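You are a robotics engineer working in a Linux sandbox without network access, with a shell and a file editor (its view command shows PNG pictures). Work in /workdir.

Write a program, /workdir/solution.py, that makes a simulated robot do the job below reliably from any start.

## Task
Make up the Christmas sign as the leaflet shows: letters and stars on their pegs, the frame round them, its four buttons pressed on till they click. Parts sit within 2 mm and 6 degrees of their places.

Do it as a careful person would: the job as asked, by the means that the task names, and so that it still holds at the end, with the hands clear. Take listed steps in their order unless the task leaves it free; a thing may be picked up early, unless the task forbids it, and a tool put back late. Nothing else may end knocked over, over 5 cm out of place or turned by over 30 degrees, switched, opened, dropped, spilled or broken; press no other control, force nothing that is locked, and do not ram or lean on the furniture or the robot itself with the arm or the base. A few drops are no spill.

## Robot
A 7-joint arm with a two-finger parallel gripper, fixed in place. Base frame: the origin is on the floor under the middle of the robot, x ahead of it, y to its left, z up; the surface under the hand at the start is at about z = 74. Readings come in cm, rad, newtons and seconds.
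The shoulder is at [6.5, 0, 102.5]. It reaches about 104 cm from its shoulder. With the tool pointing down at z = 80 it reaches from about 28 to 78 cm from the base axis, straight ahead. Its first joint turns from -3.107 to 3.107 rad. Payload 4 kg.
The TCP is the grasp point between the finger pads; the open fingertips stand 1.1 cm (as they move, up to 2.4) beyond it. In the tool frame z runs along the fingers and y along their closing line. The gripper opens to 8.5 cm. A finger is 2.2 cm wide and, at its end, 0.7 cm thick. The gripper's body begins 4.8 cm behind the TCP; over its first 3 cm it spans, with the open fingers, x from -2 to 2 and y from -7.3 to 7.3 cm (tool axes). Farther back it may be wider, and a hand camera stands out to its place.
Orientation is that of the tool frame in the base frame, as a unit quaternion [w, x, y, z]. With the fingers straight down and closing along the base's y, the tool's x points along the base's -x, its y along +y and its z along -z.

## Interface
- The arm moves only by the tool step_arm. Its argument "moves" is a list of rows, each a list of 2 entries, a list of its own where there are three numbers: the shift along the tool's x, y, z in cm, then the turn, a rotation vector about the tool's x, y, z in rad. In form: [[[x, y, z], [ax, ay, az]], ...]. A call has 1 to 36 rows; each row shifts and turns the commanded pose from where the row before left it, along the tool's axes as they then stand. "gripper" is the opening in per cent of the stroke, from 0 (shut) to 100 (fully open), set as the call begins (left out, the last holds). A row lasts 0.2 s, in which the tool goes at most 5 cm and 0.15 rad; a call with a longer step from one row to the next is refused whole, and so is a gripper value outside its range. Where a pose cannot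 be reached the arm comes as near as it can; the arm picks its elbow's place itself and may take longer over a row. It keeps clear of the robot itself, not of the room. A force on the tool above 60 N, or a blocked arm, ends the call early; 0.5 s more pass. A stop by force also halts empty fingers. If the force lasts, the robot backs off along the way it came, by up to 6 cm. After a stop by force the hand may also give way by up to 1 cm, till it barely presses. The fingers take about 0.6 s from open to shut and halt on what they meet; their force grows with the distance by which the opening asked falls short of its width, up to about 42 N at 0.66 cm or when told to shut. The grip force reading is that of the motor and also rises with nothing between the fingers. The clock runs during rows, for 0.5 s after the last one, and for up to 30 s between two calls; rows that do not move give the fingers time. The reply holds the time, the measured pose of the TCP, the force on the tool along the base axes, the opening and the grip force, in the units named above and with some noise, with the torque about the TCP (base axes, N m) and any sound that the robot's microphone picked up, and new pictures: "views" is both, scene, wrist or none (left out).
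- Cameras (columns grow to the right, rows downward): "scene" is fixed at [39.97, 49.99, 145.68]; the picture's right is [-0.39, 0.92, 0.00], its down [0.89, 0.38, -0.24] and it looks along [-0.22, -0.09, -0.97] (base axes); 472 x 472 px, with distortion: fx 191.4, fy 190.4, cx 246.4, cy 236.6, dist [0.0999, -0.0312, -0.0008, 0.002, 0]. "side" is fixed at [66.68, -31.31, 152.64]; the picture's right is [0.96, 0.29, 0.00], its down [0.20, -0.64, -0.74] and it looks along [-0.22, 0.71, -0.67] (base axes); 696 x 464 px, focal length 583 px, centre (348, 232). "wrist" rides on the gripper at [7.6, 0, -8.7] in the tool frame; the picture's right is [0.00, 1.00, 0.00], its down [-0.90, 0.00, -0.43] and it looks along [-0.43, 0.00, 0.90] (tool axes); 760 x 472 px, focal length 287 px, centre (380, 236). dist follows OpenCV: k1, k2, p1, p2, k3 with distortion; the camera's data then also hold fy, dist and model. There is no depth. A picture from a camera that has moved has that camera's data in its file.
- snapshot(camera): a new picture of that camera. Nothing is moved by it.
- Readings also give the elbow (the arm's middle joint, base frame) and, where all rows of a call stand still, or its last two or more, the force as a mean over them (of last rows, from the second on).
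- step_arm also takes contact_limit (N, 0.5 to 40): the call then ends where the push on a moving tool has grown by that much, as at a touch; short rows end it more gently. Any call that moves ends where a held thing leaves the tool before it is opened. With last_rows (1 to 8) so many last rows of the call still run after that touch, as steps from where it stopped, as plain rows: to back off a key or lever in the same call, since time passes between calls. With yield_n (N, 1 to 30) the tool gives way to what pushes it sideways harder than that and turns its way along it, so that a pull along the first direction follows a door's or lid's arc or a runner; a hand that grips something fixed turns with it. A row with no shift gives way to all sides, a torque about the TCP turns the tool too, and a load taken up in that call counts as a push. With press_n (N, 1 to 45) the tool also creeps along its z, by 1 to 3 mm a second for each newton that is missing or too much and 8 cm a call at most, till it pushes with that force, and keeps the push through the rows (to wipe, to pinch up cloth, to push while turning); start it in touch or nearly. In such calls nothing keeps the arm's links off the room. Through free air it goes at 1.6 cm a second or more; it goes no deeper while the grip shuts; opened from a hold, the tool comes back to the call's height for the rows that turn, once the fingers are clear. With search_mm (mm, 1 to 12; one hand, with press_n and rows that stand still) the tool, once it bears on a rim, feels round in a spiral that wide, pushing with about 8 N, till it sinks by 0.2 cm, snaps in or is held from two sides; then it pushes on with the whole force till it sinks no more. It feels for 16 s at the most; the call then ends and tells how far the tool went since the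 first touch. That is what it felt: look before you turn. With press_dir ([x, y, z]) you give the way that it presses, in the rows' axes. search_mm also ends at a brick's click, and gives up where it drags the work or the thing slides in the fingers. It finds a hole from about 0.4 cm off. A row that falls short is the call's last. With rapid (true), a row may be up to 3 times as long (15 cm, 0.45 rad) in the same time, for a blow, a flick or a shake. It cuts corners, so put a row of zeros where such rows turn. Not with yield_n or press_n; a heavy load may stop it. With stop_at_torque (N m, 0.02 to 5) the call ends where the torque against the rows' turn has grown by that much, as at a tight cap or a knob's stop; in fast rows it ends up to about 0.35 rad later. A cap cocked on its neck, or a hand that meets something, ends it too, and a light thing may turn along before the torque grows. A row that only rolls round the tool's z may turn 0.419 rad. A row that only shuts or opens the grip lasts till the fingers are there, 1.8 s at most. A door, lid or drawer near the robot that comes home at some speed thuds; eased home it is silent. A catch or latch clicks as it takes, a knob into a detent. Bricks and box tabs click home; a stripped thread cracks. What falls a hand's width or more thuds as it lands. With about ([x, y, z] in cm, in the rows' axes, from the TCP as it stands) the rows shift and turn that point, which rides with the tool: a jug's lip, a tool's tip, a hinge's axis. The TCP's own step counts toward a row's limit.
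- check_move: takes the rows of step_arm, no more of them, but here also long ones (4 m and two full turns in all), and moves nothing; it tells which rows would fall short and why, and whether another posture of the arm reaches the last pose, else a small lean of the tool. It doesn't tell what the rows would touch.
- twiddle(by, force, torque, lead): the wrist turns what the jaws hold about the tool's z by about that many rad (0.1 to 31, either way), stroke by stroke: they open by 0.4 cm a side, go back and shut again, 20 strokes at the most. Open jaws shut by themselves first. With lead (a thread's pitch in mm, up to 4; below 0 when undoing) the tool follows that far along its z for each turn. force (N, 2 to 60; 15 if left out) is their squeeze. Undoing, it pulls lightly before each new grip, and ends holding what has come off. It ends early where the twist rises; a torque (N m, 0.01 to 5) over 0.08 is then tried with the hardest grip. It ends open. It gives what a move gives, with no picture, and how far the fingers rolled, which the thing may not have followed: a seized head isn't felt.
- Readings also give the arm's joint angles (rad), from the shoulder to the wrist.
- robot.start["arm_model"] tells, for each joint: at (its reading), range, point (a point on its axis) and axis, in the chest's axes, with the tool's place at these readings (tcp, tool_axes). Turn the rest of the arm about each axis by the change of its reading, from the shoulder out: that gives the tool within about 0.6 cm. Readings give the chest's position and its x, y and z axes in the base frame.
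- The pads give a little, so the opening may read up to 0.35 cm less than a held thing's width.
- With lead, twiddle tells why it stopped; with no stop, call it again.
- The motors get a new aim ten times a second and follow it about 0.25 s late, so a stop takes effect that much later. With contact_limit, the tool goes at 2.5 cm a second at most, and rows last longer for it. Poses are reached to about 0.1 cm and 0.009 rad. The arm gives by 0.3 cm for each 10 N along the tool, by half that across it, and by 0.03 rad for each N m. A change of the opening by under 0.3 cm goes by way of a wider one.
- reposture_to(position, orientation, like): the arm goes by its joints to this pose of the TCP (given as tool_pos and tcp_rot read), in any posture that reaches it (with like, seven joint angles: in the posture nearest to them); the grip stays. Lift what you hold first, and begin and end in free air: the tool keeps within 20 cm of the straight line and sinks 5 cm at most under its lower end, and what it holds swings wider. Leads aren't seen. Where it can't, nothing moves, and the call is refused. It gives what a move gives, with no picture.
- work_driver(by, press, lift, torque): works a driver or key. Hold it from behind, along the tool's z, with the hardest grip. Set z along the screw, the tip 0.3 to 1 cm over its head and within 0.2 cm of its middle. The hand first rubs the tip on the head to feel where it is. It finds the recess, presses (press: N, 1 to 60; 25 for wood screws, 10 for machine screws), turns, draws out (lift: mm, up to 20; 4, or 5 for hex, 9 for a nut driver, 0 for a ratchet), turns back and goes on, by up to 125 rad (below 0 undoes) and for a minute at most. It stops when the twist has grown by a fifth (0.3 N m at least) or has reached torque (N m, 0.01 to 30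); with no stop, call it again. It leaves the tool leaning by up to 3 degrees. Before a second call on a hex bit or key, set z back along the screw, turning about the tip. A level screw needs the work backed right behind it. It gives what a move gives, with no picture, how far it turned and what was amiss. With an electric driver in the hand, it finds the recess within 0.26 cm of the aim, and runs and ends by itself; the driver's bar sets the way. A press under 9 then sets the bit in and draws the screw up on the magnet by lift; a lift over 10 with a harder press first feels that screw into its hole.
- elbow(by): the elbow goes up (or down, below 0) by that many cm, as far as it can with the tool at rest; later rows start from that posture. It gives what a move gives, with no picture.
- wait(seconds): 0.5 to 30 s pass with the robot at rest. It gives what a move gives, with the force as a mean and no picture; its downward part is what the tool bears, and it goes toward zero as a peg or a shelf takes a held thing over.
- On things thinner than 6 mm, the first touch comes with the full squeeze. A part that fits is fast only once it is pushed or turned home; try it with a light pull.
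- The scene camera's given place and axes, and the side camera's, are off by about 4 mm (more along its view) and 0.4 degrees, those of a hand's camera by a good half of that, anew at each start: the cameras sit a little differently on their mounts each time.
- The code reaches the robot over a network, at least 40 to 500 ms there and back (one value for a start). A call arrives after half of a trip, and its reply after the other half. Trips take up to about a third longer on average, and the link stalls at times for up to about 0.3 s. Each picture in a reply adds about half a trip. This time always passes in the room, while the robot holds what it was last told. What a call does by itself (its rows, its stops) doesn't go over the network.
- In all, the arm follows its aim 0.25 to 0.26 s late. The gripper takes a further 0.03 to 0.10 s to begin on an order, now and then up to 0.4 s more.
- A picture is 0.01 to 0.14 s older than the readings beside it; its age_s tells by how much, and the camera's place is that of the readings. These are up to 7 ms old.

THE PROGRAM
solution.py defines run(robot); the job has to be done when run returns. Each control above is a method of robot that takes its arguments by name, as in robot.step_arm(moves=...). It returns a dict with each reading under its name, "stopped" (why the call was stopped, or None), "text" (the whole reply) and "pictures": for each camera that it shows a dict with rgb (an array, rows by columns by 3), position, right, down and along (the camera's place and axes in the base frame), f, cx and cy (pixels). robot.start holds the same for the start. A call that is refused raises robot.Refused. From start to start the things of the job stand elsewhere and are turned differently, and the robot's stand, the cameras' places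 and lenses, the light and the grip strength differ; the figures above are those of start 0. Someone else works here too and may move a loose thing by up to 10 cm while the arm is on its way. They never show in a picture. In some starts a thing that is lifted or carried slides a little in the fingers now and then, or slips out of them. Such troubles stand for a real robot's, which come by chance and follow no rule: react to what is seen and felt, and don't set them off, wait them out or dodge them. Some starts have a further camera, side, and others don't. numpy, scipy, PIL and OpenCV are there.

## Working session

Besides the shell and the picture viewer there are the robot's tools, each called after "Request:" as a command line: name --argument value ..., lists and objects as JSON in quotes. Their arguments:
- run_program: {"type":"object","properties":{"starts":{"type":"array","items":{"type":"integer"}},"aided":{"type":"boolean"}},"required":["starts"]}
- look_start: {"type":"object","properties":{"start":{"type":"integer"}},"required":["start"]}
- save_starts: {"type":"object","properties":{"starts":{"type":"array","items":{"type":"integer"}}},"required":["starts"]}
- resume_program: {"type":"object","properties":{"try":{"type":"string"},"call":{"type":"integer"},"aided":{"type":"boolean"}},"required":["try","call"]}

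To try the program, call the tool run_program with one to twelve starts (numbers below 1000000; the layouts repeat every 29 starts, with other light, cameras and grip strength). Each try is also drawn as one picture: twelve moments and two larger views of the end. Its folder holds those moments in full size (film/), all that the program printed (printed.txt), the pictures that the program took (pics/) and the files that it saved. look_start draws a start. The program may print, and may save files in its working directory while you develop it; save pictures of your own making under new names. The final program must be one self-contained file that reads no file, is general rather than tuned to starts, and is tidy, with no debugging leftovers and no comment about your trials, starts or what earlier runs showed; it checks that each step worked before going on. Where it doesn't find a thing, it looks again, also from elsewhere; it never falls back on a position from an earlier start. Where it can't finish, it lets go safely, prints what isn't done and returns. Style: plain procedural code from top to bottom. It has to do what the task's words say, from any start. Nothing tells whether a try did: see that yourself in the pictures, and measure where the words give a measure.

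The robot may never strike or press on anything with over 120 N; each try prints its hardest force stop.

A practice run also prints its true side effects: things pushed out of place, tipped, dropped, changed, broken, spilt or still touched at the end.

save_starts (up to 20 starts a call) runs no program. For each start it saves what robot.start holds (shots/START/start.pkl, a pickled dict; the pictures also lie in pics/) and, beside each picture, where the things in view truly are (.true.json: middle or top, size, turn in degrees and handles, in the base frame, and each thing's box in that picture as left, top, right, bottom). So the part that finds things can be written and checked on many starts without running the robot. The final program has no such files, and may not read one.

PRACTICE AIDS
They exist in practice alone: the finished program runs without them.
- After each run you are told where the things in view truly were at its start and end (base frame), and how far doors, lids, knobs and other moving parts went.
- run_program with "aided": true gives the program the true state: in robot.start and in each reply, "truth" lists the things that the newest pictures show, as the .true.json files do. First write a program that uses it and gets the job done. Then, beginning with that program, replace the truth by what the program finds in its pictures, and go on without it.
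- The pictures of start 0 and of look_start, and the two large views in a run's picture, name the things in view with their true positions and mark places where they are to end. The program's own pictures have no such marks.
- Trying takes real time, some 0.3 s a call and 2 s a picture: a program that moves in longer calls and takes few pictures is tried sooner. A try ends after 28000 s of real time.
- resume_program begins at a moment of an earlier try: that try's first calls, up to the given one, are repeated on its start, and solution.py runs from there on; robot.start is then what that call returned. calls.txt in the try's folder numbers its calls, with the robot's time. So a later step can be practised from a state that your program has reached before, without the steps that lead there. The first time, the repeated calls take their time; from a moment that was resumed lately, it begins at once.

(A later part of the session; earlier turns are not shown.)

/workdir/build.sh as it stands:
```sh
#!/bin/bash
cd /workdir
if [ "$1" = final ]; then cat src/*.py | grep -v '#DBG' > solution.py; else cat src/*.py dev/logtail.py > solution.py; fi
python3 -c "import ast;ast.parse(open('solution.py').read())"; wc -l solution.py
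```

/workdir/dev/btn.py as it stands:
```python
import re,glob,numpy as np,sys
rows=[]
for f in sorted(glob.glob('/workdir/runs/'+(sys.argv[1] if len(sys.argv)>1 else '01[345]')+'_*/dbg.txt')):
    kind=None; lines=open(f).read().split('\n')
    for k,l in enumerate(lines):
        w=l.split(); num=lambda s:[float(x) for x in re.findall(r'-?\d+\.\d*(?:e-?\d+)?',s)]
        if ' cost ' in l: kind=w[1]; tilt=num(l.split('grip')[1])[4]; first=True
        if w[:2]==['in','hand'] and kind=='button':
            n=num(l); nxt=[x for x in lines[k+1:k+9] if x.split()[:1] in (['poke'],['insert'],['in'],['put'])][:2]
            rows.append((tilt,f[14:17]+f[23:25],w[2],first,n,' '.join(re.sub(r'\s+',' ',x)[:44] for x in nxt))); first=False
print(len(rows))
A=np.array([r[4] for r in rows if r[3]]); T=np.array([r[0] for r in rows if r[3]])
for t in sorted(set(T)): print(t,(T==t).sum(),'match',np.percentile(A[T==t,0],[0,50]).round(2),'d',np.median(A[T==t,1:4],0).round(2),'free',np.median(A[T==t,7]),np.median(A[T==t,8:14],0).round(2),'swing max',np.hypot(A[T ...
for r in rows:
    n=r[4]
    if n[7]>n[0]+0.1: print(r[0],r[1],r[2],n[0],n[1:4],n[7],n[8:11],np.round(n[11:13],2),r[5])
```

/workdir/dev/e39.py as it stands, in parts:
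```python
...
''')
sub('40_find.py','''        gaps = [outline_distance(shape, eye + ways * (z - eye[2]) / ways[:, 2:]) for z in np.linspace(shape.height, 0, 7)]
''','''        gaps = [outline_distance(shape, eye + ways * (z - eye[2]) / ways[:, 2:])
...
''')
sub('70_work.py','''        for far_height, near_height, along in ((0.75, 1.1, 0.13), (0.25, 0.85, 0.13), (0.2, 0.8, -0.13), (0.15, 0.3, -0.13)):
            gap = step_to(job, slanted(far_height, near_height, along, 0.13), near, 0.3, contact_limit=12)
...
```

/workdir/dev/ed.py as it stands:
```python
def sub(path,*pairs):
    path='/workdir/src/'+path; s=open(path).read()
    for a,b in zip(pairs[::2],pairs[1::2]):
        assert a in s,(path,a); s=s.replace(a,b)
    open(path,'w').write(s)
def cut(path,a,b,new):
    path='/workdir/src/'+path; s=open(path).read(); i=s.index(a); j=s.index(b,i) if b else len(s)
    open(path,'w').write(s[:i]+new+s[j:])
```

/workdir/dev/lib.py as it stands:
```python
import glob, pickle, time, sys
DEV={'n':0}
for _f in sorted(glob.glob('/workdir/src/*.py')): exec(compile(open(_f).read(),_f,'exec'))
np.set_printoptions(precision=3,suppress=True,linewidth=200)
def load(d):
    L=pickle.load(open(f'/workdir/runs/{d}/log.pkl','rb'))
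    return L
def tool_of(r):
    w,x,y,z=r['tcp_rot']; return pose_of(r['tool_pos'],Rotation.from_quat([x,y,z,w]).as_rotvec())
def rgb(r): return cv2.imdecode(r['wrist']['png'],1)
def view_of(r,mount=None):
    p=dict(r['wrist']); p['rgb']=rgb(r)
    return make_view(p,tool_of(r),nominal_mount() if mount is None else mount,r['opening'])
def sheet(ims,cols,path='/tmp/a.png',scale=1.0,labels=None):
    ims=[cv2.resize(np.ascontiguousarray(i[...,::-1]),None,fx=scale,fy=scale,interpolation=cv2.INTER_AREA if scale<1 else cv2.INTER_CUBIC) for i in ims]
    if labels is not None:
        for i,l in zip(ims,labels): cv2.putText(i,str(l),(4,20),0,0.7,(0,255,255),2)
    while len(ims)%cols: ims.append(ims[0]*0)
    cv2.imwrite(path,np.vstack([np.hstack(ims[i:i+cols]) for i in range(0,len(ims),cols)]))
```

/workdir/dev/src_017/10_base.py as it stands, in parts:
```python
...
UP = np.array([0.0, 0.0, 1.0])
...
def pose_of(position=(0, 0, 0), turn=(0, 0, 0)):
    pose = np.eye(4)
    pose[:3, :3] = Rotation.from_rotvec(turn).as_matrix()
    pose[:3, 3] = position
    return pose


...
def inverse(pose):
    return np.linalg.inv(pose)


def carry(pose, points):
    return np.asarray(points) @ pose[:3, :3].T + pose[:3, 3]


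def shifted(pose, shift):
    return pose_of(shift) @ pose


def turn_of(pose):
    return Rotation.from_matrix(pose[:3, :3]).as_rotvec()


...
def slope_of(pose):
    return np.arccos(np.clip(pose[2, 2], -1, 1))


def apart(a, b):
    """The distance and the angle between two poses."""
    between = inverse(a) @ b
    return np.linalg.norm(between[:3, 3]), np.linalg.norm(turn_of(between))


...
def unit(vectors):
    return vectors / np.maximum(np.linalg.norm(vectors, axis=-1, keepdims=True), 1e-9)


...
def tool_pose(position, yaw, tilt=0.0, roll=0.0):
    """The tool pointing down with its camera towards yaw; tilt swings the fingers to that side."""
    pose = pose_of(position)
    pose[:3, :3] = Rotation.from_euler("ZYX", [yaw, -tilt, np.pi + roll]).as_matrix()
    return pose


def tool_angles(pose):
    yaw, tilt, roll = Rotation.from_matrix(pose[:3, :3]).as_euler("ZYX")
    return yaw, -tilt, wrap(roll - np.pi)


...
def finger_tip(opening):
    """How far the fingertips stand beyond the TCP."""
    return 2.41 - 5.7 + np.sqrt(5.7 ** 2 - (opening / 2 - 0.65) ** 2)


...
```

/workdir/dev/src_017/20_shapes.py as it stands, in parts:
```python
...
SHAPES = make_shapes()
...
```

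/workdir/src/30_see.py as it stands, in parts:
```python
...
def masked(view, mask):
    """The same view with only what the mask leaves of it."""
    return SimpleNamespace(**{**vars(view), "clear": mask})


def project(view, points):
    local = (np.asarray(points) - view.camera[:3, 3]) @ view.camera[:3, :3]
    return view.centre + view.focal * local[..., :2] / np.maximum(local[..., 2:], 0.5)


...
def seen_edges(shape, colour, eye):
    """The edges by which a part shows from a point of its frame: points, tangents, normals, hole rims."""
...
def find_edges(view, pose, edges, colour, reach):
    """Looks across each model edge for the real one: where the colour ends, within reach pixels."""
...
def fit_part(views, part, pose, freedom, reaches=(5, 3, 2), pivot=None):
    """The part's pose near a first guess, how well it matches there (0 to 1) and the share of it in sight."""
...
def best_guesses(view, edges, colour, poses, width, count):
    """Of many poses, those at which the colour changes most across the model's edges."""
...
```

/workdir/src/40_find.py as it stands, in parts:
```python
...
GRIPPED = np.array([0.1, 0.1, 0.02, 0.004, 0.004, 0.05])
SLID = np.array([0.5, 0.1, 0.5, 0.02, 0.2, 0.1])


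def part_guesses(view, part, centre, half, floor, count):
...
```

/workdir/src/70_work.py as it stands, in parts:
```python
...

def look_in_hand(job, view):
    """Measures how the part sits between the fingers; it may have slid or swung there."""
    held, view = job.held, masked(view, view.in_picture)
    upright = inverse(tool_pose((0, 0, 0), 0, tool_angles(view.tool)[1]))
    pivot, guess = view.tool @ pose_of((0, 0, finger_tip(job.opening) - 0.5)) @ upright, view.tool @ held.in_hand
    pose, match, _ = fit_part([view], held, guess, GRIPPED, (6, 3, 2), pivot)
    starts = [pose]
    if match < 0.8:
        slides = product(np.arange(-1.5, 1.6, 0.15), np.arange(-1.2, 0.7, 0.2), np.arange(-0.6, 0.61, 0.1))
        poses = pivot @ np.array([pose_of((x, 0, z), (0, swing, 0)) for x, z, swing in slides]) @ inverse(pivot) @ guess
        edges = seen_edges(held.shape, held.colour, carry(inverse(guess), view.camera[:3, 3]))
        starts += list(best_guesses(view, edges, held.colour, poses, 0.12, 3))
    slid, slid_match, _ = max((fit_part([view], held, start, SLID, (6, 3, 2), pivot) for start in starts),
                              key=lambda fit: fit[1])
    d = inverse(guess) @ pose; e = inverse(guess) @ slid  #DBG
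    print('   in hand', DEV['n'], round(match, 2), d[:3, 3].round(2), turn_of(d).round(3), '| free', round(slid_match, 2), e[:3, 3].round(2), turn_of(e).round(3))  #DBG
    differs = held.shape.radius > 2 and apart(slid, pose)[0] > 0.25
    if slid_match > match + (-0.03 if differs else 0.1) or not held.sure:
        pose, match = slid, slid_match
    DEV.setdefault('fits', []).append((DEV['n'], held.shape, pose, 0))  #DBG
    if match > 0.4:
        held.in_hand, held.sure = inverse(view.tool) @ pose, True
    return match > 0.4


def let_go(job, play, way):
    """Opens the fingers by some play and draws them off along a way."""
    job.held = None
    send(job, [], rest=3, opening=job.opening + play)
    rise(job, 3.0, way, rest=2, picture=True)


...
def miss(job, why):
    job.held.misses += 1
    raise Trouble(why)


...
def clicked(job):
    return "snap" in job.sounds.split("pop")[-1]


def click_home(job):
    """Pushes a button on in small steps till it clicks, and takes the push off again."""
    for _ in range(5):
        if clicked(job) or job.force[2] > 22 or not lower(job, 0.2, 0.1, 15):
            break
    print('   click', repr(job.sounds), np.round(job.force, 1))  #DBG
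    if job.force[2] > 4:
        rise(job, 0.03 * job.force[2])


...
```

```bash
cd /workdir/dev; python3 btn.py '01[3469]' | cut -c1-190 | awk 'NR<=9 || 1' | head -70
```

```text
156
-0.3 3 match [0.45 0.57] d [-0.01  0.01  0.  ] free 0.7 [ 0.07  0.08  0.14 -0.02  0.05 -0.05] swing max 0.1
-0.15 3 match [0.7  0.78] d [-0.02 -0.02  0.01] free 0.82 [ 0.07  0.02  0.15 -0.04  0.02  0.05] swing max 0.08
-0.0 57 match [0.35 0.78] d [ 0.   -0.01  0.  ] free 0.78 [ 0.   -0.01 -0.09  0.06 -0.04 -0.  ] swing max 0.94
0.12 4 match [0.52 0.75] d [-0.02  0.01  0.  ] free 0.79 [-0.04 -0.01 -0.26  0.06 -0.11 -0.01] swing max 0.18
0.24 4 match [0.44 0.5 ] d [ 0.    0.02 -0.01] free 0.8400000000000001 [-0.04 -0.4  -0.72 -0.08  0.   -0.  ] swing max 0.57
0.36 1 match [0.88 0.88] d [-0.01 -0.04 -0.01] free 1.0 [-0.06 -0.17 -0.47 -0.02  0.    0.  ] swing max 0.02
0.48 2 match [0.35 0.35] d [ 0.   -0.05  0.  ] free 0.8400000000000001 [-0.08 -0.19 -1.03 -0.07  0.03 -0.06] swing max 0.19
0.6 1 match [0.79 0.79] d [ 0.06 -0.16  0.01] free 0.92 [ 0.05 -0.06  0.37  0.09  0.01 -0.04] swing max 0.09
0.8 2 match [0.35 0.44] d [ 0.01 -0.02 -0.01] free 0.61 [ 0.1   0.08 -0.74  0.03 -0.06 -0.02] swing max 0.16
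-0.0 01311 197 0.68 [0.01, -0.01, -0.0] 0.8 [-0.02, -0.09, -0.25] [ 0.12 -0.05]  in hand 198 0.8 [-0. -0. 0.] [-0. 0. -0.007
-0.0 01319 246 0.35 [-0.01, -0.03, -0.01] 0.57 [-0.17, -0.45, -0.35] [-0.19  0.08]  in hand 247 0.57 [-0.01 0. 0. ] [ 0. 0. -0.
-0.0 01319 261 0.57 [-0.0, -0.0, -0.01] 0.75 [-0.06, -0.13, 0.38] [-0.38  0.16]  in hand 263 0.55 [0.02 0.01 0. ] [0. 0. 0.0
-0.0 01319 263 0.55 [0.02, 0.01, 0.0] 0.88 [0.14, 0.26, -0.06] [ 0.33 -0.14]  in hand 267 0.35 [-0.02 -0.02 -0. ] [-0. 0.
-0.0 01319 267 0.35 [-0.02, -0.02, -0.0] 0.65 [-0.07, -0.16, 0.36] [-0.34  0.13]  in hand 270 0.48 [0.02 0.05 0. ] [ 0. -0. 0
-0.0 01319 270 0.48 [0.02, 0.05, 0.0] 0.75 [-0.05, -0.09, -0.22] [-0.28  0.11]  in hand 274 0.78 [ 0.01 0.01 -0. ] [-0. -0.
-0.0 01319 283 0.57 [0.05, 0.11, -0.0] 0.95 [0.1, 0.27, 0.43] [ 0.34 -0.12]  in hand 288 0.75 [ 0.01 0.02 -0. ] [-0. -0.
-0.0 01319 339 0.48 [-0.03, -0.05, -0.0] 0.68 [-0.06, -0.03, -0.88] [-0.87  0.36]  in hand 340 0.18 [-0. -0.06 -0. ] [-0. 0. -  in hand 342 0.35 [-0.07 -0.22 -0. ] [-0.001
-0.0 01319 340 0.18 [-0.0, -0.06, -0.0] 0.68 [-0.26, -0.56, -0.87] [-0.26  0.11]  in hand 342 0.35 [-0.07 -0.22 -0. ] [-0.001  put down 342 21.6 [52.9 24.7 75.3] [0.79 1.
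-0.0 01319 342 0.35 [-0.07, -0.22, -0.0] 0.82 [-0.29, -0.79, 0.49] [-0.3   0.13]  put down 342 21.6 [52.9 24.7 75.3] [0.79 1.
-0.0 01319 399 0.62 [0.01, -0.0, -0.0] 0.82 [-0.12, -0.07, -0.3] [ 0.03 -0.1 ]  in hand 400 0.8 [-0.01 0. 0. ] [ 0. -0. -0.  poke 402 [-0.03 -0.04 0.04] [ 0.3 -0. -0.1]
-0.0 0134/ 202 0.62 [0.02, 0.02, -0.0] 0.79 [-0.12, 0.0, -0.24] [ 0.   -0.08]  in hand 203 0.9 [ 0.01 0.01 -0. ] [ 0. -0.   poke 205 [0.04 0.03 0. ] [-0.2 -0. 0.1] [-0
-0.0 01422 255 0.53 [0.01, 0.03, -0.0] 0.82 [-0.08, -0.04, -0.2] [-0.   -0.03]  in hand 256 0.85 [-0. 0.01 -0. ] [ 0. 0. -0  poke 259 [ 0.02 -0.07 0.03] [-0. 0.3 -0.3] 
0.8 01422 287 0.35 [0.04, -0.04, -0.01] 0.57 [-0.05, 0.22, -0.55] [0.13 0.04]  in hand 288 0.85 [ 0.01 -0.03 -0.01] [0. 0.  poke 290 [ 0.04 -0.08 -0.01] [-0. -0.2 -0. 
0.8 01424 473 0.52 [-0.03, 0.01, -0.01] 0.65 [0.24, -0.07, -0.92] [-0.06 -0.15]  in hand 475 0.75 [-0.02 -0.03 0. ] [-0. 0. 
0.6 01424 630 0.79 [0.06, -0.16, 0.01] 0.92 [0.05, -0.06, 0.37] [0.09 0.01]  in hand 632 0.7 [-0.01 -0.01 -0. ] [-0. 0.   poke 634 [0.1 0.03 0.42] [-0.2 -0.1 8. ] [0
0.6 01424 636 0.7 [0.0, -0.0, -0.0] 0.85 [0.08, -0.16, 0.08] [-0.19 -0.09]  in hand 637 0.95 [ 0. -0.01 0. ] [0. 0. 0.0
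-0.15 01425 356 0.7 [-0.02, -0.02, 0.02] 1.0 [0.21, 0.2, 0.44] [-0.04  0.02]  in hand 357 0.95 [0.01 0.01 0. ] [-0. -0. 0  poke 360 [-0.02 0.03 -0.04] [-0.3 0.1 0.1] 
-0.0 01428 253 0.75 [-0.01, -0.0, -0.0] 0.9 [-0.06, -0.12, -0.27] [ 0.09 -0.04]  in hand 255 0.92 [ 0. 0. -0.] [ 0. -0. -0.0  poke 257 [-0.05 -0.11 -0.05] [0.9 0.2 0.1] 
-0.0 01626 87 0.6 [-0.01, -0.0, 0.01] 0.82 [0.15, 0.06, 0.18] [ 0.03 -0.08]  in hand 88 0.75 [-0. 0.01 -0. ] [-0. -0. 0.
-0.0 01626 112 0.7 [0.01, -0.01, 0.0] 0.82 [0.11, 0.03, 0.15] [0.   0.02]  in hand 113 0.71 [-0.01 0.02 -0. ] [-0. -0.
0.36 01626 986 0.88 [-0.01, -0.04, -0.01] 1.0 [-0.06, -0.17, -0.47] [-0.02 -0.  ]  in hand 987 0.98 [-0. -0.01 -0. ] [-0.001 0
-0.3 01942 202 0.45 [0.02, 0.02, -0.01] 0.7 [-0.07, -0.03, -0.04] [-0.04  0.09]  in hand 203 0.7 [ 0. 0.01 -0. ] [-0. -0. 0.  poke 206 [-0.01 0.05 0.04] [-0.3 0.4 0.5] [
-0.3 01942 203 0.7 [0.0, 0.01, -0.0] 0.8 [-0.07, -0.0, -0.06] [-0.    0.01]  poke 206 [-0.01 0.05 0.04] [-0.3 0.4 0.5] [  insert True [-0.02 0.02 -0.01] [-0.6 2.8 1.
0.24 01942 221 0.45 [-0.0, 0.02, -0.01] 0.78 [-0.3, -0.25, -0.67] [-0.08  0.08]  in hand 224 0.79 [-0.01 -0.01 0. ] [-0. -0.
0.24 01942 277 0.55 [0.0, 0.02, -0.01] 0.72 [0.23, -0.58, -0.46] [-0.53 -0.22]  in hand 280 0.57 [ 0.01 -0.02 0.01] [-0.001
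0.24 01942 280 0.57 [0.01, -0.02, 0.01] 0.68 [0.02, -0.06, 0.13] [-0.08 -0.02]  in hand 283 0.55 [-0.03 0.02 0. ] [-0. 0. 0
0.24 01942 283 0.55 [-0.03, 0.02, 0.0] 0.75 [0.0, -0.06, 0.29] [-0.06 -0.02]  poke 285 [ 0.12 -0.1 0.22] [-0.2 -1.4 3.2]   insert True [-0.01 -0.02 0.13] [ 0.1 -1.6 4
0.48 01942 307 0.35 [0.08, -0.02, -0.0] 0.8 [-0.02, -0.15, -1.44] [ 0.04 -0.01]  in hand 308 0.82 [-0.02 0.01 -0.01] [-0. -0  poke 310 [0.04 0.01 0.01] [-0.3 -0.2 -0.2] 
0.24 01942 343 0.44 [0.01, 0.04, -0.01] 0.9 [-0.03, -0.37, -0.76] [-0.08  0.  ]  in hand 344 0.8 [-0.01 0.01 0. ] [0. 0.001   poke 346 [-0.06 0.08 0.03] [ 0.1 -0. 0. ] [
0.24 01942 405 0.68 [-0.0, -0.01, -0.0] 0.9 [-0.04, -0.43, -0.76] [-0.07  0.  ]  in hand 406 0.79 [-0. 0. 0.01] [ 0. 0.001 -  poke 408 [-0.03 -0.04 -0.02] [-0. -0.1 0. ]
0.48 01943 219 0.35 [-0.07, -0.07, -0.0] 0.88 [-0.13, -0.23, -0.62] [-0.18  0.07]  in hand 220 0.95 [ 0. 0.02 -0. ] [ 0.001 0.
```

```bash
cd /workdir/dev; ls ../runs/*/log.pkl | tr '\n' ' '; cat > t23.py <<'E'
from lib import *
import re,os
cases=[]
for f in sorted(glob.glob('/workdir/runs/01[3-9]*/log.pkl')+glob.glob('/workdir/runs/02*/log.pkl')):
    run=f.split('/')[3]
    try: L=load(run); D=pickle.load(open(f'/workdir/runs/{run}/dev.pkl','rb'))
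    except Exception as e: print(run,e); continue
    kind=None
    for l in open(f'/workdir/runs/{run}/dbg.txt'):
        w=l.split()
        if ' cost ' in l: kind=w[1]; touched=False
        if kind!='button' or not w: continue
        if w[0]=='pregrasp': n=int(w[1])
        if w[0]=='poke': touched=True
        if w[:2]==['in','hand']:
            fit=[x for x in D['fits'] if x[0]==n][-1]
            g=next(k for k in range(n,len(L)) if L[k]['call'][1].get('gripper')==0)
            ih=inverse(tool_of(L[g]))@fit[2]; ih[1,3]=0
            i=int(w[2]); r=L[i]
            if 'wrist' not in r: continue
            tr=[t for t in (r.get('truth') or []) if 'button' in t['name'] and np.linalg.norm(t['centre']-tool_of(r)[:3,3])<4]
            cases.append(dict(run=run,i=i,r={k:r[k] for k in('wrist','tool_pos','tcp_rot','opening')},in_hand=ih,slope=slope_of(fit[2]),mount=D['job']['mount'],touched=touched,truth=tr[0]['centre'] if tr else None,tipped=getattr(fit[1],'righting',None) is not None))
pickle.dump(cases,open('/tmp/btn.pkl','wb')); print(len(cases))
E
python3 t23.py
```

```text
../runs/003_start0/log.pkl ../runs/004_start2/log.pkl ../runs/005_start2/log.pkl ../runs/006_start10/log.pkl ../runs/006_start24/log.pkl ../runs/006_start5/log.pkl ../runs/007_start2/log.pkl ../runs/008_start12/log.pkl ../runs/008_start20/log.pkl ../runs/009_start12/log.pkl ../runs/009_start13/log.pkl ../runs/009_start3/log.pkl ../runs/009_start5/log.pkl ../runs/009_start7/log.pkl ../runs/010_start5/log.pkl ../runs/010_start7/log.pkl ../runs/013_start11/log.pkl ../runs/013_start17/log.pkl ../runs/013_start18/log.pkl ../runs/013_start4/log.pkl ../runs/013_start6/log.pkl ../runs/013_start8/log.pkl ../runs/013_start9/log.pkl ../runs/014_start21/log.pkl ../runs/014_start23/log.pkl ../runs/014_start26/log.pkl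 ../runs/014_start28/log.pkl ../runs/019_start42/log.pkl ../runs/019_start43/log.pkl 53
```

```bash
cd /workdir/dev; cat > t24.py <<'E'
from lib import *
cases=pickle.load(open('/tmp/btn.pkl','rb'))
B=SHAPES['button']
for c in cases:
    v=view_of(c['r'],c['mount']); v=masked(v,v.in_picture); pose=v.tool@c['in_hand']
    ed=seen_edges(B,'red',carry(inverse(pose),v.camera[:3,3]))
    e=find_edges(v,pose,ed,'red',4)
    px=project(v,carry(pose,e.points)); gap=((e.pixels-px)*e.across).sum(1)
    y=carry(c['in_hand'],e.points)[:,1]; top=px[:,1]<px[:,1].mean()
    med=lambda m: np.median(gap[m&e.found]) if (m&e.found).sum() else np.nan
    tilt=tool_angles(inverse(c['in_hand']))[1]
    print(c['run'][:3],c['run'][9:],c['i'],'tilt %.2f slope %.2f'%(tilt,c['slope']),'T' if c['touched'] else ' ','top %.2f bottom %.2f sides %.2f %.2f'%(med(top&(abs(y)<.55)),med(~top&(abs(y)<.55)),med(y>.7),med(y<-.7)),None if c['truth'] is None else (c['truth']-carry(pose,(0,0,.75))).round(2))
E
python3 t24.py
```

```text
013 11 197 tilt -0.00 slope 0.00   top 0.20 bottom 0.25 sides -1.32 -1.02 None
013 11 198 tilt -0.00 slope 0.00   top 0.27 bottom 0.39 sides -0.76 -1.01 None
013 11 217 tilt 0.00 slope 0.00   top 0.28 bottom 0.25 sides -0.49 -0.84 None
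013 11 229 tilt -0.00 slope 0.00   top 0.32 bottom 0.31 sides -2.50 -2.62 None
013 11 240 tilt -0.00 slope 0.00   top -0.10 bottom 0.50 sides -0.76 -0.86 None
013 17 192 tilt 0.00 slope 0.00   top 0.22 bottom 0.89 sides -1.75 -1.50 None
013 17 203 tilt -0.01 slope 0.00   top 0.59 bottom 0.50 sides -0.92 -0.69 None
013 17 214 tilt 0.01 slope 0.00   top 0.40 bottom 0.53 sides -2.24 -0.76 None
013 17 225 tilt -0.01 slope 0.00   top 1.31 bottom -0.22 sides -0.82 -1.27 None
013 18 206 tilt -0.00 slope 0.00   top 0.26 bottom 0.54 sides -0.81 -1.00 None
013 18 218 tilt -0.00 slope 0.00   top 0.71 bottom 0.27 sides -0.88 -0.37 None
013 18 231 tilt -0.01 slope 0.00   top 0.48 bottom 0.44 sides -0.89 -0.50 None
013 18 243 tilt -0.00 slope 0.00   top 0.45 bottom 0.48 sides -0.95 -0.61 None
013 4 202 tilt 0.01 slope 0.00   top 0.89 bottom 0.06 sides -0.87 -1.08 None
013 4 203 tilt 0.01 slope 0.00   top 0.43 bottom 0.00 sides -1.20 -1.00 None
013 4 216 tilt 0.00 slope 0.00   top 0.24 bottom 0.50 sides -1.04 -0.37 None
013 4 228 tilt 0.00 slope 0.00   top -0.32 bottom 0.50 sides -2.44 -0.58 None
013 4 239 tilt 0.00 slope 0.00   top -0.45 bottom 1.00 sides -0.94 0.08 None
013 6 192 tilt 0.00 slope 0.00   top 0.26 bottom 0.89 sides -0.82 -1.51 None
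013 6 204 tilt -0.00 slope 0.00   top 0.46 bottom 0.81 sides -0.95 -1.09 None
013 6 218 tilt -0.00 slope 0.00   top 0.22 bottom 0.99 sides -0.76 -1.24 None
013 6 229 tilt 0.00 slope 0.00   top 0.09 bottom 1.19 sides -0.61 -0.80 None
013 8 195 tilt 0.01 slope 0.00   top -0.03 bottom 1.14 sides -0.95 -0.81 None
013 8 208 tilt -0.00 slope 0.00   top 0.25 bottom 1.05 sides -2.08 -0.62 None
013 8 219 tilt 0.12 slope 0.00   top -0.13 bottom 1.37 sides -0.99 -0.93 None
013 8 231 tilt -0.29 slope 0.00   top 0.21 bottom 1.10 sides -1.17 -0.69 None
013 9 205 tilt 0.00 slope 0.00   top 0.35 bottom 0.67 sides -0.56 -1.09 None
013 9 219 tilt 0.00 slope 0.00   top 0.03 bottom 0.95 sides -0.46 -0.84 None
013 9 232 tilt 0.01 slope 0.00   top -0.28 bottom 1.47 sides -1.87 -2.23 None
013 9 244 tilt 0.12 slope 0.00   top 0.17 bottom 0.41 sides -0.50 -0.80 None
014 28 242 tilt -0.00 slope 0.00   top 0.37 bottom 0.21 sides -0.89 -0.91 None
014 28 253 tilt -0.00 slope 0.00   top 0.20 bottom 0.28 sides -1.04 -0.96 None
014 28 255 tilt -0.00 slope 0.00   top 0.27 bottom 0.00 sides -1.00 -0.81 None
014 28 271 tilt -0.00 slope 0.00   top 0.59 bottom -0.50 sides -1.15 -1.14 None
014 28 282 tilt -0.00 slope 0.00   top 0.47 bottom 0.00 sides -1.34 -0.90 None
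019 42 202 tilt -0.30 slope 0.00   top 0.65 bottom -0.48 sides -1.18 -0.94 [-0.01 -0.02 -0.08]
019 42 203 tilt -0.30 slope 0.00   top 0.71 bottom -0.50 sides -1.39 -0.88 [-0.06  0.01 -0.08]
019 42 221 tilt 0.24 slope 0.00   top 0.00 bottom -0.50 sides -1.63 -0.84 None
019 42 224 tilt 0.24 slope 0.00   top 0.00 bottom -0.59 sides -1.60 -0.79 None
019 42 277 tilt 0.25 slope 0.00   top -0.73 bottom -0.50 sides -1.19 -1.04 [-0.06 -0.03 -0.06]
019 42 280 tilt 0.25 slope 0.00   top -0.52 bottom 0.17 sides -1.04 -0.50 [-0.02  0.01 -0.04]
019 42 283 tilt 0.25 slope 0.00   top -0.57 bottom 0.06 sides -1.35 -0.47 [-0.03  0.01 -0.01]
019 42 307 tilt 0.48 slope 0.27   top -0.63 bottom -3.36 sides -2.96 -1.75 [-0.05  0.09 -0.11]
019 42 308 tilt 0.48 slope 0.27   top -0.56 bottom -3.68 sides -2.84 -1.79 [-0.01  0.03 -0.13]
019 42 343 tilt 0.24 slope 0.00   top 0.50 bottom -1.00 sides -1.63 -1.29 [-0.06 -0.06 -0.08]
019 42 344 tilt 0.24 slope 0.00   top 0.26 bottom -0.84 sides -1.25 -0.55 [-0.01 -0.02 -0.09]
019 42 405 tilt 0.24 slope 0.00   top 0.00 bottom 0.05 sides -1.78 -0.69 [ 0.   -0.05 -0.07]
019 42 406 tilt 0.24 slope 0.00   top -1.27 bottom 0.53 sides -1.11 -0.60 [-0.03 -0.06 -0.05]
019 43 195 tilt 0.00 slope 0.00   top 0.08 bottom 0.00 sides -1.37 -0.48 [0.01 0.   0.03]
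019 43 207 tilt -0.15 slope 0.00   top 1.00 bottom -0.50 sides -1.31 -0.67 [-0.02  0.04  0.02]
019 43 219 tilt 0.48 slope 0.00   top -1.86 bottom -1.52 sides -1.22 -0.55 [ 0.01 -0.03 -0.02]
019 43 220 tilt 0.48 slope 0.00   top -1.84 bottom -1.99 sides -1.25 -0.32 [0.04 0.03 0.02]
019 43 241 tilt -0.00 slope 0.00   top 0.52 bottom 0.00 sides -1.97 -0.24 None
```

```bash
cd /workdir; awk '/in hand 344/{p=1} p' runs/019_start42/dbg.txt | grep -v -e settle -e elbow -e 'board fit' -e resync | cut -c1-130 | head -90
```

```text
   in hand 344 0.8 [-0.01  0.01  0.  ] [0.    0.001 0.001] | free 0.8 [-0.02  0.05  0.19] [-0.022  0.019 -0.015]
   board off [-0.003 -0.031  0.018] [-0.0003  0.0004  0.0003]
   poke 346 [-0.06  0.08  0.03] [ 0.1 -0.   0. ] [ 0.    0.02 -0.03]
   insert True [ 0.05 -0.04  0.14] [-0.7 -0.1  2.3] [ 0.01  0.   -0.03] 1.62
   click '' [-1.3 -0.6 11.8]
   verify 355 0.0 [ 0. -0.  0.] [0. 0. 0.]
   verify 357 0.0 [0. 0. 0.] [0. 0. 0.]
red button: the part doesn't sit in its place
   found 360 False [74.26 42.84 74.28] 0.21 0.64
red button t 991.4 cost 18.6 15.3 grip [ 0.7 -0.3  2.9] [ 2.75  0.6  -0.  ] [ 0.1  1.1 -0.6  0.9  0.2  1.   1. ]
   drag 360 [2.8 1.1 0. ] [-0.1  0.3  4.1] [0.82 0.4  0.  ]
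   stop 364 stopped in row 4: the force on the tool changed by as much as was asked; the commanded pos False [0.5 0.2 0. ]
   dragged [-0.1, -0.8, 0.7] [ 2.74  1.14 -0.81]
red button: it lay too near other things for a grip
   found 369 1.6 [70.32 46.55 74.05] 0.0 0.59
   found 373 1.6 [70.52 46.66 74.04] 0.29 0.56
   found 382 1.6 [70.41 46.59 74.05] 0.2 0.58
   way 384 3 0 0.74
   found 385 1.6 [60.41 18.81 74.05] 0.0 0.9
red button t 1102.8 cost 3.1 0.0 grip [0.6 0.  2.9] [ 0.  -0.3  0. ] [-0.5  0.8 -0.8  1.8  0.2  0.5  0.9]
   pregrasp 387 1.0 [0.015 0.009]
   grip 1.6 1.6 43.8 [ 0.1 -0.1 -0.2] [0.166 0.005]
   put down 391 0.7 [21.7 51.4 76.5] [2.32 0.9  0.  ]
   way 397 3 0 0.92
   found 398 False [20.55 52.48 74.05] 0.0 0.98
red button t 1144.2 cost 1.5 0.0 grip [-0.  -0.5  3. ] [1.57 0.24 0.  ] [ 2.4  0.9  1.2  1.9 -0.8  0.7 -0.5]
   pregrasp 400 0.88 [0.068 0.036]
   grip 1.56 1.6 43.6 [ 0.1 -0.2  0.3] [0.084 0.003]
   in hand 405 0.68 [-0.   -0.01 -0.  ] [-0.   -0.    0.01] | free 0.9 [-0.04 -0.43 -0.76] [-0.069  0.001 -0.013]
   board off [-0.042  0.034  0.024] [0.0003 0.0005 0.0014]
   in hand 406 0.79 [-0.    0.    0.01] [ 0.     0.001 -0.006] | free 0.78 [0.   0.09 0.25] [-0.01   0.005 -0.017]
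   board off [ 0.013 -0.005  0.005] [-0.0002  0.0006 -0.    ]
   poke 408 [-0.03 -0.04 -0.02] [-0.  -0.1  0. ] [0.04 0.01 0.01]
   insert True [0.02 0.04 0.1 ] [-0.6 -0.5  1.9] [ 0.01  0.03 -0.01] 1.56
   click '' [-0.9  0.3 10.7]
   verify 417 0.0 [-0.  0.  0.] [0. 0. 0.]
   verify 419 0.0 [0. 0. 0.] [ 0.  0. -0.]
red button: the part doesn't sit in its place
   found 422 1.6 [70.75 46.62 74.05] 0.0 0.62
red button t 1207.1 cost 20.5 17.4 grip [-0.5 -0.2  3. ] [0.39 0.24 0.  ] [ 0.1  1.1 -0.6  0.9  0.2  1.   1. ]
   drag 422 [2.8 1.1 0. ] [-0.2 -0.1  4.1] [-0.09  0.6   0.  ]
   dragged [-2.3, -0.7, 4.0] [ 2.87  1.15 -1.63]
red button: it lay too near other things for a grip
   found 433 1.5 [73.03 43.83 74.05] 0.0 0.71
red button t 1239.3 cost 26.8 20.4 grip [-0.3 -0.3  2.9] [0.79 0.24 0.  ] [ 0.2  1.3 -0.5  0.4  0.1  1.2  1. ]
   drag 433 [2.1 2.1 0. ] [-0.4  0.6  4.1] [0.04 0.6  0.  ]
   stop 436 stopped in row 8: the force on the tool changed by as much as was asked; the commanded pos False [-0.2 -0.1  0.9]
   dragged [-0.2, -0.8, 0.7] [ 2.2   2.27 -1.54]
red button: it lay too near other things for a grip
   found 441 1.6 [73.75 44.93 74.05] 0.0 0.94
red button t 1265.1 cost 24.6 18.9 grip [ 0.7 -0.   2.9] [3.14 0.36 0.  ] [ 0.3  1.3 -0.4  0.5 -0.   1.2  1.1]
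   drag 441 [2.8 1.1 0. ] [ 0.4 -0.6  4.2] [1.02 0.6  0.  ]
   stop 445 stopped in row 8: the force on the tool changed by as much as was asked; the commanded pos False [-0.4 -0.1  1. ]
   dragged [0.5, 0.9, -0.5] [ 2.82  1.23 -0.75]
red button: it lay too near other things for a grip
red button t 1400.1 cost 31.8 26.3 grip [ 0.9 -0.   2.7] [3.14 0.8  0.  ] [ 1.4  0.7 -0.2  0.9  0.1  1.2 -0.1]
   drag 475 [2.8 1.1 0. ] [0.4 0.  4.2] [0.02 0.6  0.  ]
   dragged [0.3, -0.9, -0.5] [ 2.7   1.11 -1.38]
red button: it lay too near other things for a grip
   found 483 1.6 [71.51 46.71 74.05] 0.0 0.75
red button t 1424.9 cost 31.6 25.3 grip [0.  0.7 2.9] [-1.57  0.36 -0.  ] [ 0.3  1.2 -0.5  0.5  0.1  1.2  1.1]
   drag 483 [2.8 1.1 0. ] [-0.   1.   4.2] [0.16 0.6  0.  ]
   dragged [0.3, -0.7, 1.2] [ 2.74  1.01 -0.68]
red button: it lay too near other things for a grip
red button: no such part is in sight and within reach
   found 546 1.6 [72.71 46.9  74.05] 0.0 0.83
red button t 1682.7 cost 24.4 18.7 grip [0.  0.7 2.9] [-1.57  0.36 -0.  ] [ 0.2  1.3 -0.8  0.6  0.4  1.2  0.9]
   drag 546 [3. 0. 0.] [0.  1.  4.2] [0.35 0.6  0.  ]
   stop 550 stopped in row 8: the force on the tool changed by as much as was asked; the commanded pos False [0.4 0.4 1.5]
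   dragged [0.1, -0.7, 1.6] [ 3.   -0.08 -0.78]
red button: it lay too near other things for a grip
red button: no such part is in sight and within reach
The red button could not be mounted.
Not done: red button, red button, red button
```

View /workdir/runs/019_start42/film.png

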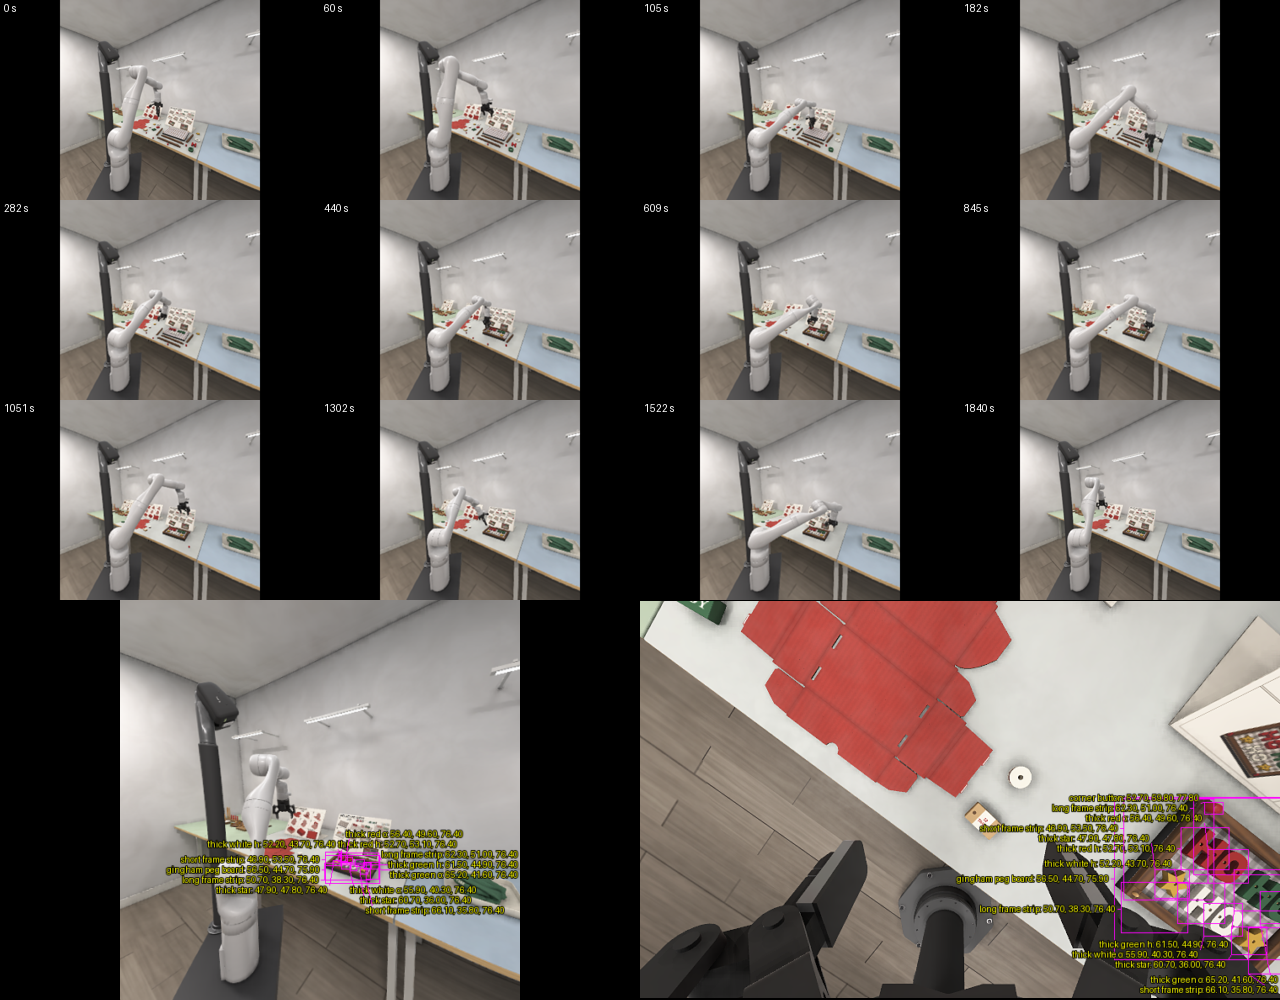

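```bash
cd /workdir/dev; cat > e40.py <<'E'
from ed import *
cut('70_work.py','def look_in_hand(job, view):','def let_go(','''def as_sunk(view, pose, guess):
    """A button's outline doesn't tell how far off it is. Along the line of sight, this gives the pose that is
    most nearly straight under or over the guess."""
    middle, spread = 0.8 * UP, np.array([0.05, 0.05, 0.3])
    sight = unit((carry(pose, middle) - view.camera[:3, 3]) / spread)
    offset = (carry(pose, middle) - carry(guess, middle)) / spread
    return shifted(pose, -(offset @ sight) * sight * spread)


def look_in_hand(job, view):
    """Measures how the part sits between the fingers; it may have slid or, unless it's a button, swung there."""
    held, view = job.held, masked(view, view.in_picture)
    swings, freedom = ([0.0], SUNK) if held.kind == "button" else (np.arange(-0.6, 0.61, 0.1), SLID)
    upright = inverse(tool_pose((0, 0, 0), 0, tool_angles(view.tool)[1]))
    pivot, guess = view.tool @ pose_of((0, 0, finger_tip(job.opening) - 0.5)) @ upright, view.tool @ held.in_hand
    pose, match, _ = fit_part([view], held, guess, GRIPPED, (6, 3, 2), pivot)
    starts = [pose]
    if match < 0.8:
        slides = product(np.arange(-1.5, 1.6, 0.15), np.arange(-1.2, 0.7, 0.2), swings)
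        poses = pivot @ np.array([pose_of((x, 0, z), (0, swing, 0)) for x, z, swing in slides]) @ inverse(pivot) @ guess
        edges = seen_edges(held.shape, held.colour, carry(inverse(guess), view.camera[:3, 3]))
        starts += list(best_guesses(view, edges, held.colour, poses, 0.12, 3))
    slid, slid_match, _ = max((fit_part([view], held, start, freedom, (6, 3, 2), pivot) for start in starts),
                              key=lambda fit: fit[1])
    d = inverse(guess) @ pose; e = inverse(guess) @ slid  #DBG
    print('   in hand', DEV['n'], round(match, 2), d[:3, 3].round(2), turn_of(d).round(3), '| free', round(slid_match, 2), e[:3, 3].round(2), turn_of(e).round(3))  #DBG
    differs = held.shape.radius > 2 and apart(slid, pose)[0] > 0.25
    if slid_match > match + (-0.03 if differs else 0.1) or not held.sure:
        pose, match = slid, slid_match
    if held.kind == "button":
        pose = as_sunk(view, pose, guess)
        print('   sunk', (pose - guess)[:3, 3].round(2))  #DBG
    DEV.setdefault('fits', []).append((DEV['n'], held.shape, pose, 0))  #DBG
    if match > 0.4:
        held.in_hand, held.sure = inverse(view.tool) @ pose, True
    return match > 0.4


''')
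sub('40_find.py','''SLID = np.array([0.5, 0.1, 0.5, 0.02, 0.2, 0.1])
''','''SLID = np.array([0.5, 0.1, 0.5, 0.02, 0.2, 0.1])
SUNK = np.array([0.5, 0.1, 0.5, 0.0, 0.0, 0.0])
''')
sub('70_work.py','''    for _ in range(5):
        if clicked(job)''','''    for _ in range(8):
        if clicked(job)''','''        click_home(job)
    DEV['tag'] = 'verify'  #DBG
''','''        click_home(job)
        if not clicked(job) and job.held.misses < 2:
            miss(job, "the button didn't click")
    DEV['tag'] = 'verify'  #DBG
''')
E
PYTHONPATH=.:$PYTHONPATH python3 e40.py
cat > t25.py <<'E'
from lib import *
import io,contextlib
cases=pickle.load(open('/tmp/btn.pkl','rb'))
B=SHAPES['button']
for sink in (0,0.3,0.6,-0.3):
  E=[]
  for c in cases:
    if c['slope']>0.05: continue
    v=view_of(c['r'],c['mount']); true=c['in_hand']
    up=inverse(true)[:3,:3].T@UP
    job=SimpleNamespace(opening=c['r']['opening'],held=SimpleNamespace(kind='button',colour='red',shape=B,in_hand=true@pose_of(sink*UP),sure=True))
    with contextlib.redirect_stdout(io.StringIO()) as s: ok=look_in_hand(job,v)
    d=(inverse(true)@job.held.in_hand)[:3,3]; tilt=tool_angles(inverse(true))[1]
    E.append((np.hypot(*d[:2]),d[2],ok))
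    if not ok or np.hypot(*d[:2])>0.1 or abs(d[2])>0.3: print('  ',sink,c['run'],c['i'],round(tilt,2),ok,d.round(2),s.getvalue().split('\n')[0][10:110])
  E=np.array(E); print('sink',sink,'ok',E[:,2].mean(),'xy',np.percentile(E[:,0],[50,90,100]).round(3),'z',np.percentile(E[:,1],[0,10,50,90,100]).round(2))
E
python3 t25.py
```

```text
sink 0 ok 1.0 xy [0.009 0.021 0.099] z [-0.11 -0.04  0.01  0.1   0.22]
   0.3 019_start42 280 0.25 True [-0.04  0.12  0.44]  0 0.35 [-0.09  0.06 -0.06] [-0.01   0.023  0.039] | free 0.79 [ 0.09 -0.25 -0.85] [-0.  0.  0.]
   0.3 019_start42 283 0.25 True [-0.09  0.18  0.52]  0 0.52 [-0.05  0.04 -0.06] [ 0.005 -0.014 -0.019] | free 0.75 [ 0.03 -0.17 -0.72] [-0.  0. -0.]
   0.3 019_start43 220 0.48 True [0.02 0.07 0.39]  0 0.35 [-0.04 -0.04  0.01] [0.    0.001 0.003] | free 0.85 [-0.09 -0.08 -1.19] [0.    0.001 0.003]
sink 0.3 ok 1.0 xy [0.014 0.031 0.202] z [-0.06 -0.02  0.04  0.21  0.52]
   0.6 019_start42 280 0.25 True [-0.11  0.33  0.99]  0 0.44 [-0.15  0.14 -0.12] [-0.013  0.03   0.051] | free 0.79 [ 0.09 -0.25 -1.14] [-0.  0.  0.]
   0.6 019_start42 283 0.25 True [-0.13  0.37  1.03]  0 0.52 [-0.08  0.11 -0.11] [ 0.009 -0.023 -0.033] | free 0.8 [ 0.04 -0.13 -0.92] [ 0.009 -0.023 -0.
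   0.6 019_start43 219 0.48 True [0.01 0.04 0.4 ]  0 0.35 [-0.03 -0.04 -0.  ] [ 0. -0.  0.] | free 0.85 [-0.09 -0.1  -1.33] [ 0. -0.  0.]
   0.6 019_start43 220 0.48 True [0.04 0.11 0.72]  0 0.35 [-0.03 -0.03  0.  ] [0.001 0.001 0.007] | free 0.85 [-0.1  -0.08 -1.48] [0.001 0.001 0.007]
sink 0.6 ok 1.0 xy [0.023 0.06  0.398] z [-0.07 -0.    0.06  0.23  1.03]
   -0.3 019_start42 280 0.25 True [ 0.09 -0.24 -0.59]  0 0.82 [ 0.04 -0.11  0.07] [ 0.002 -0.006 -0.011] | free 0.88 [ 0.08 -0.22 -0.17] [ 0.002 -0.006 -0
   -0.3 019_start42 283 0.25 True [ 0.05 -0.22 -0.53]  0 0.72 [ 0.01 -0.1   0.07] [-0.001  0.001  0.001] | free 0.82 [ 0.04 -0.18 -0.15] [-0.  0. -0.]
sink -0.3 ok 1.0 xy [0.016 0.032 0.255] z [-0.59 -0.07 -0.01  0.06  0.22]
```

```bash
cd /workdir; ./build.sh
```

```text
1940 solution.py
```

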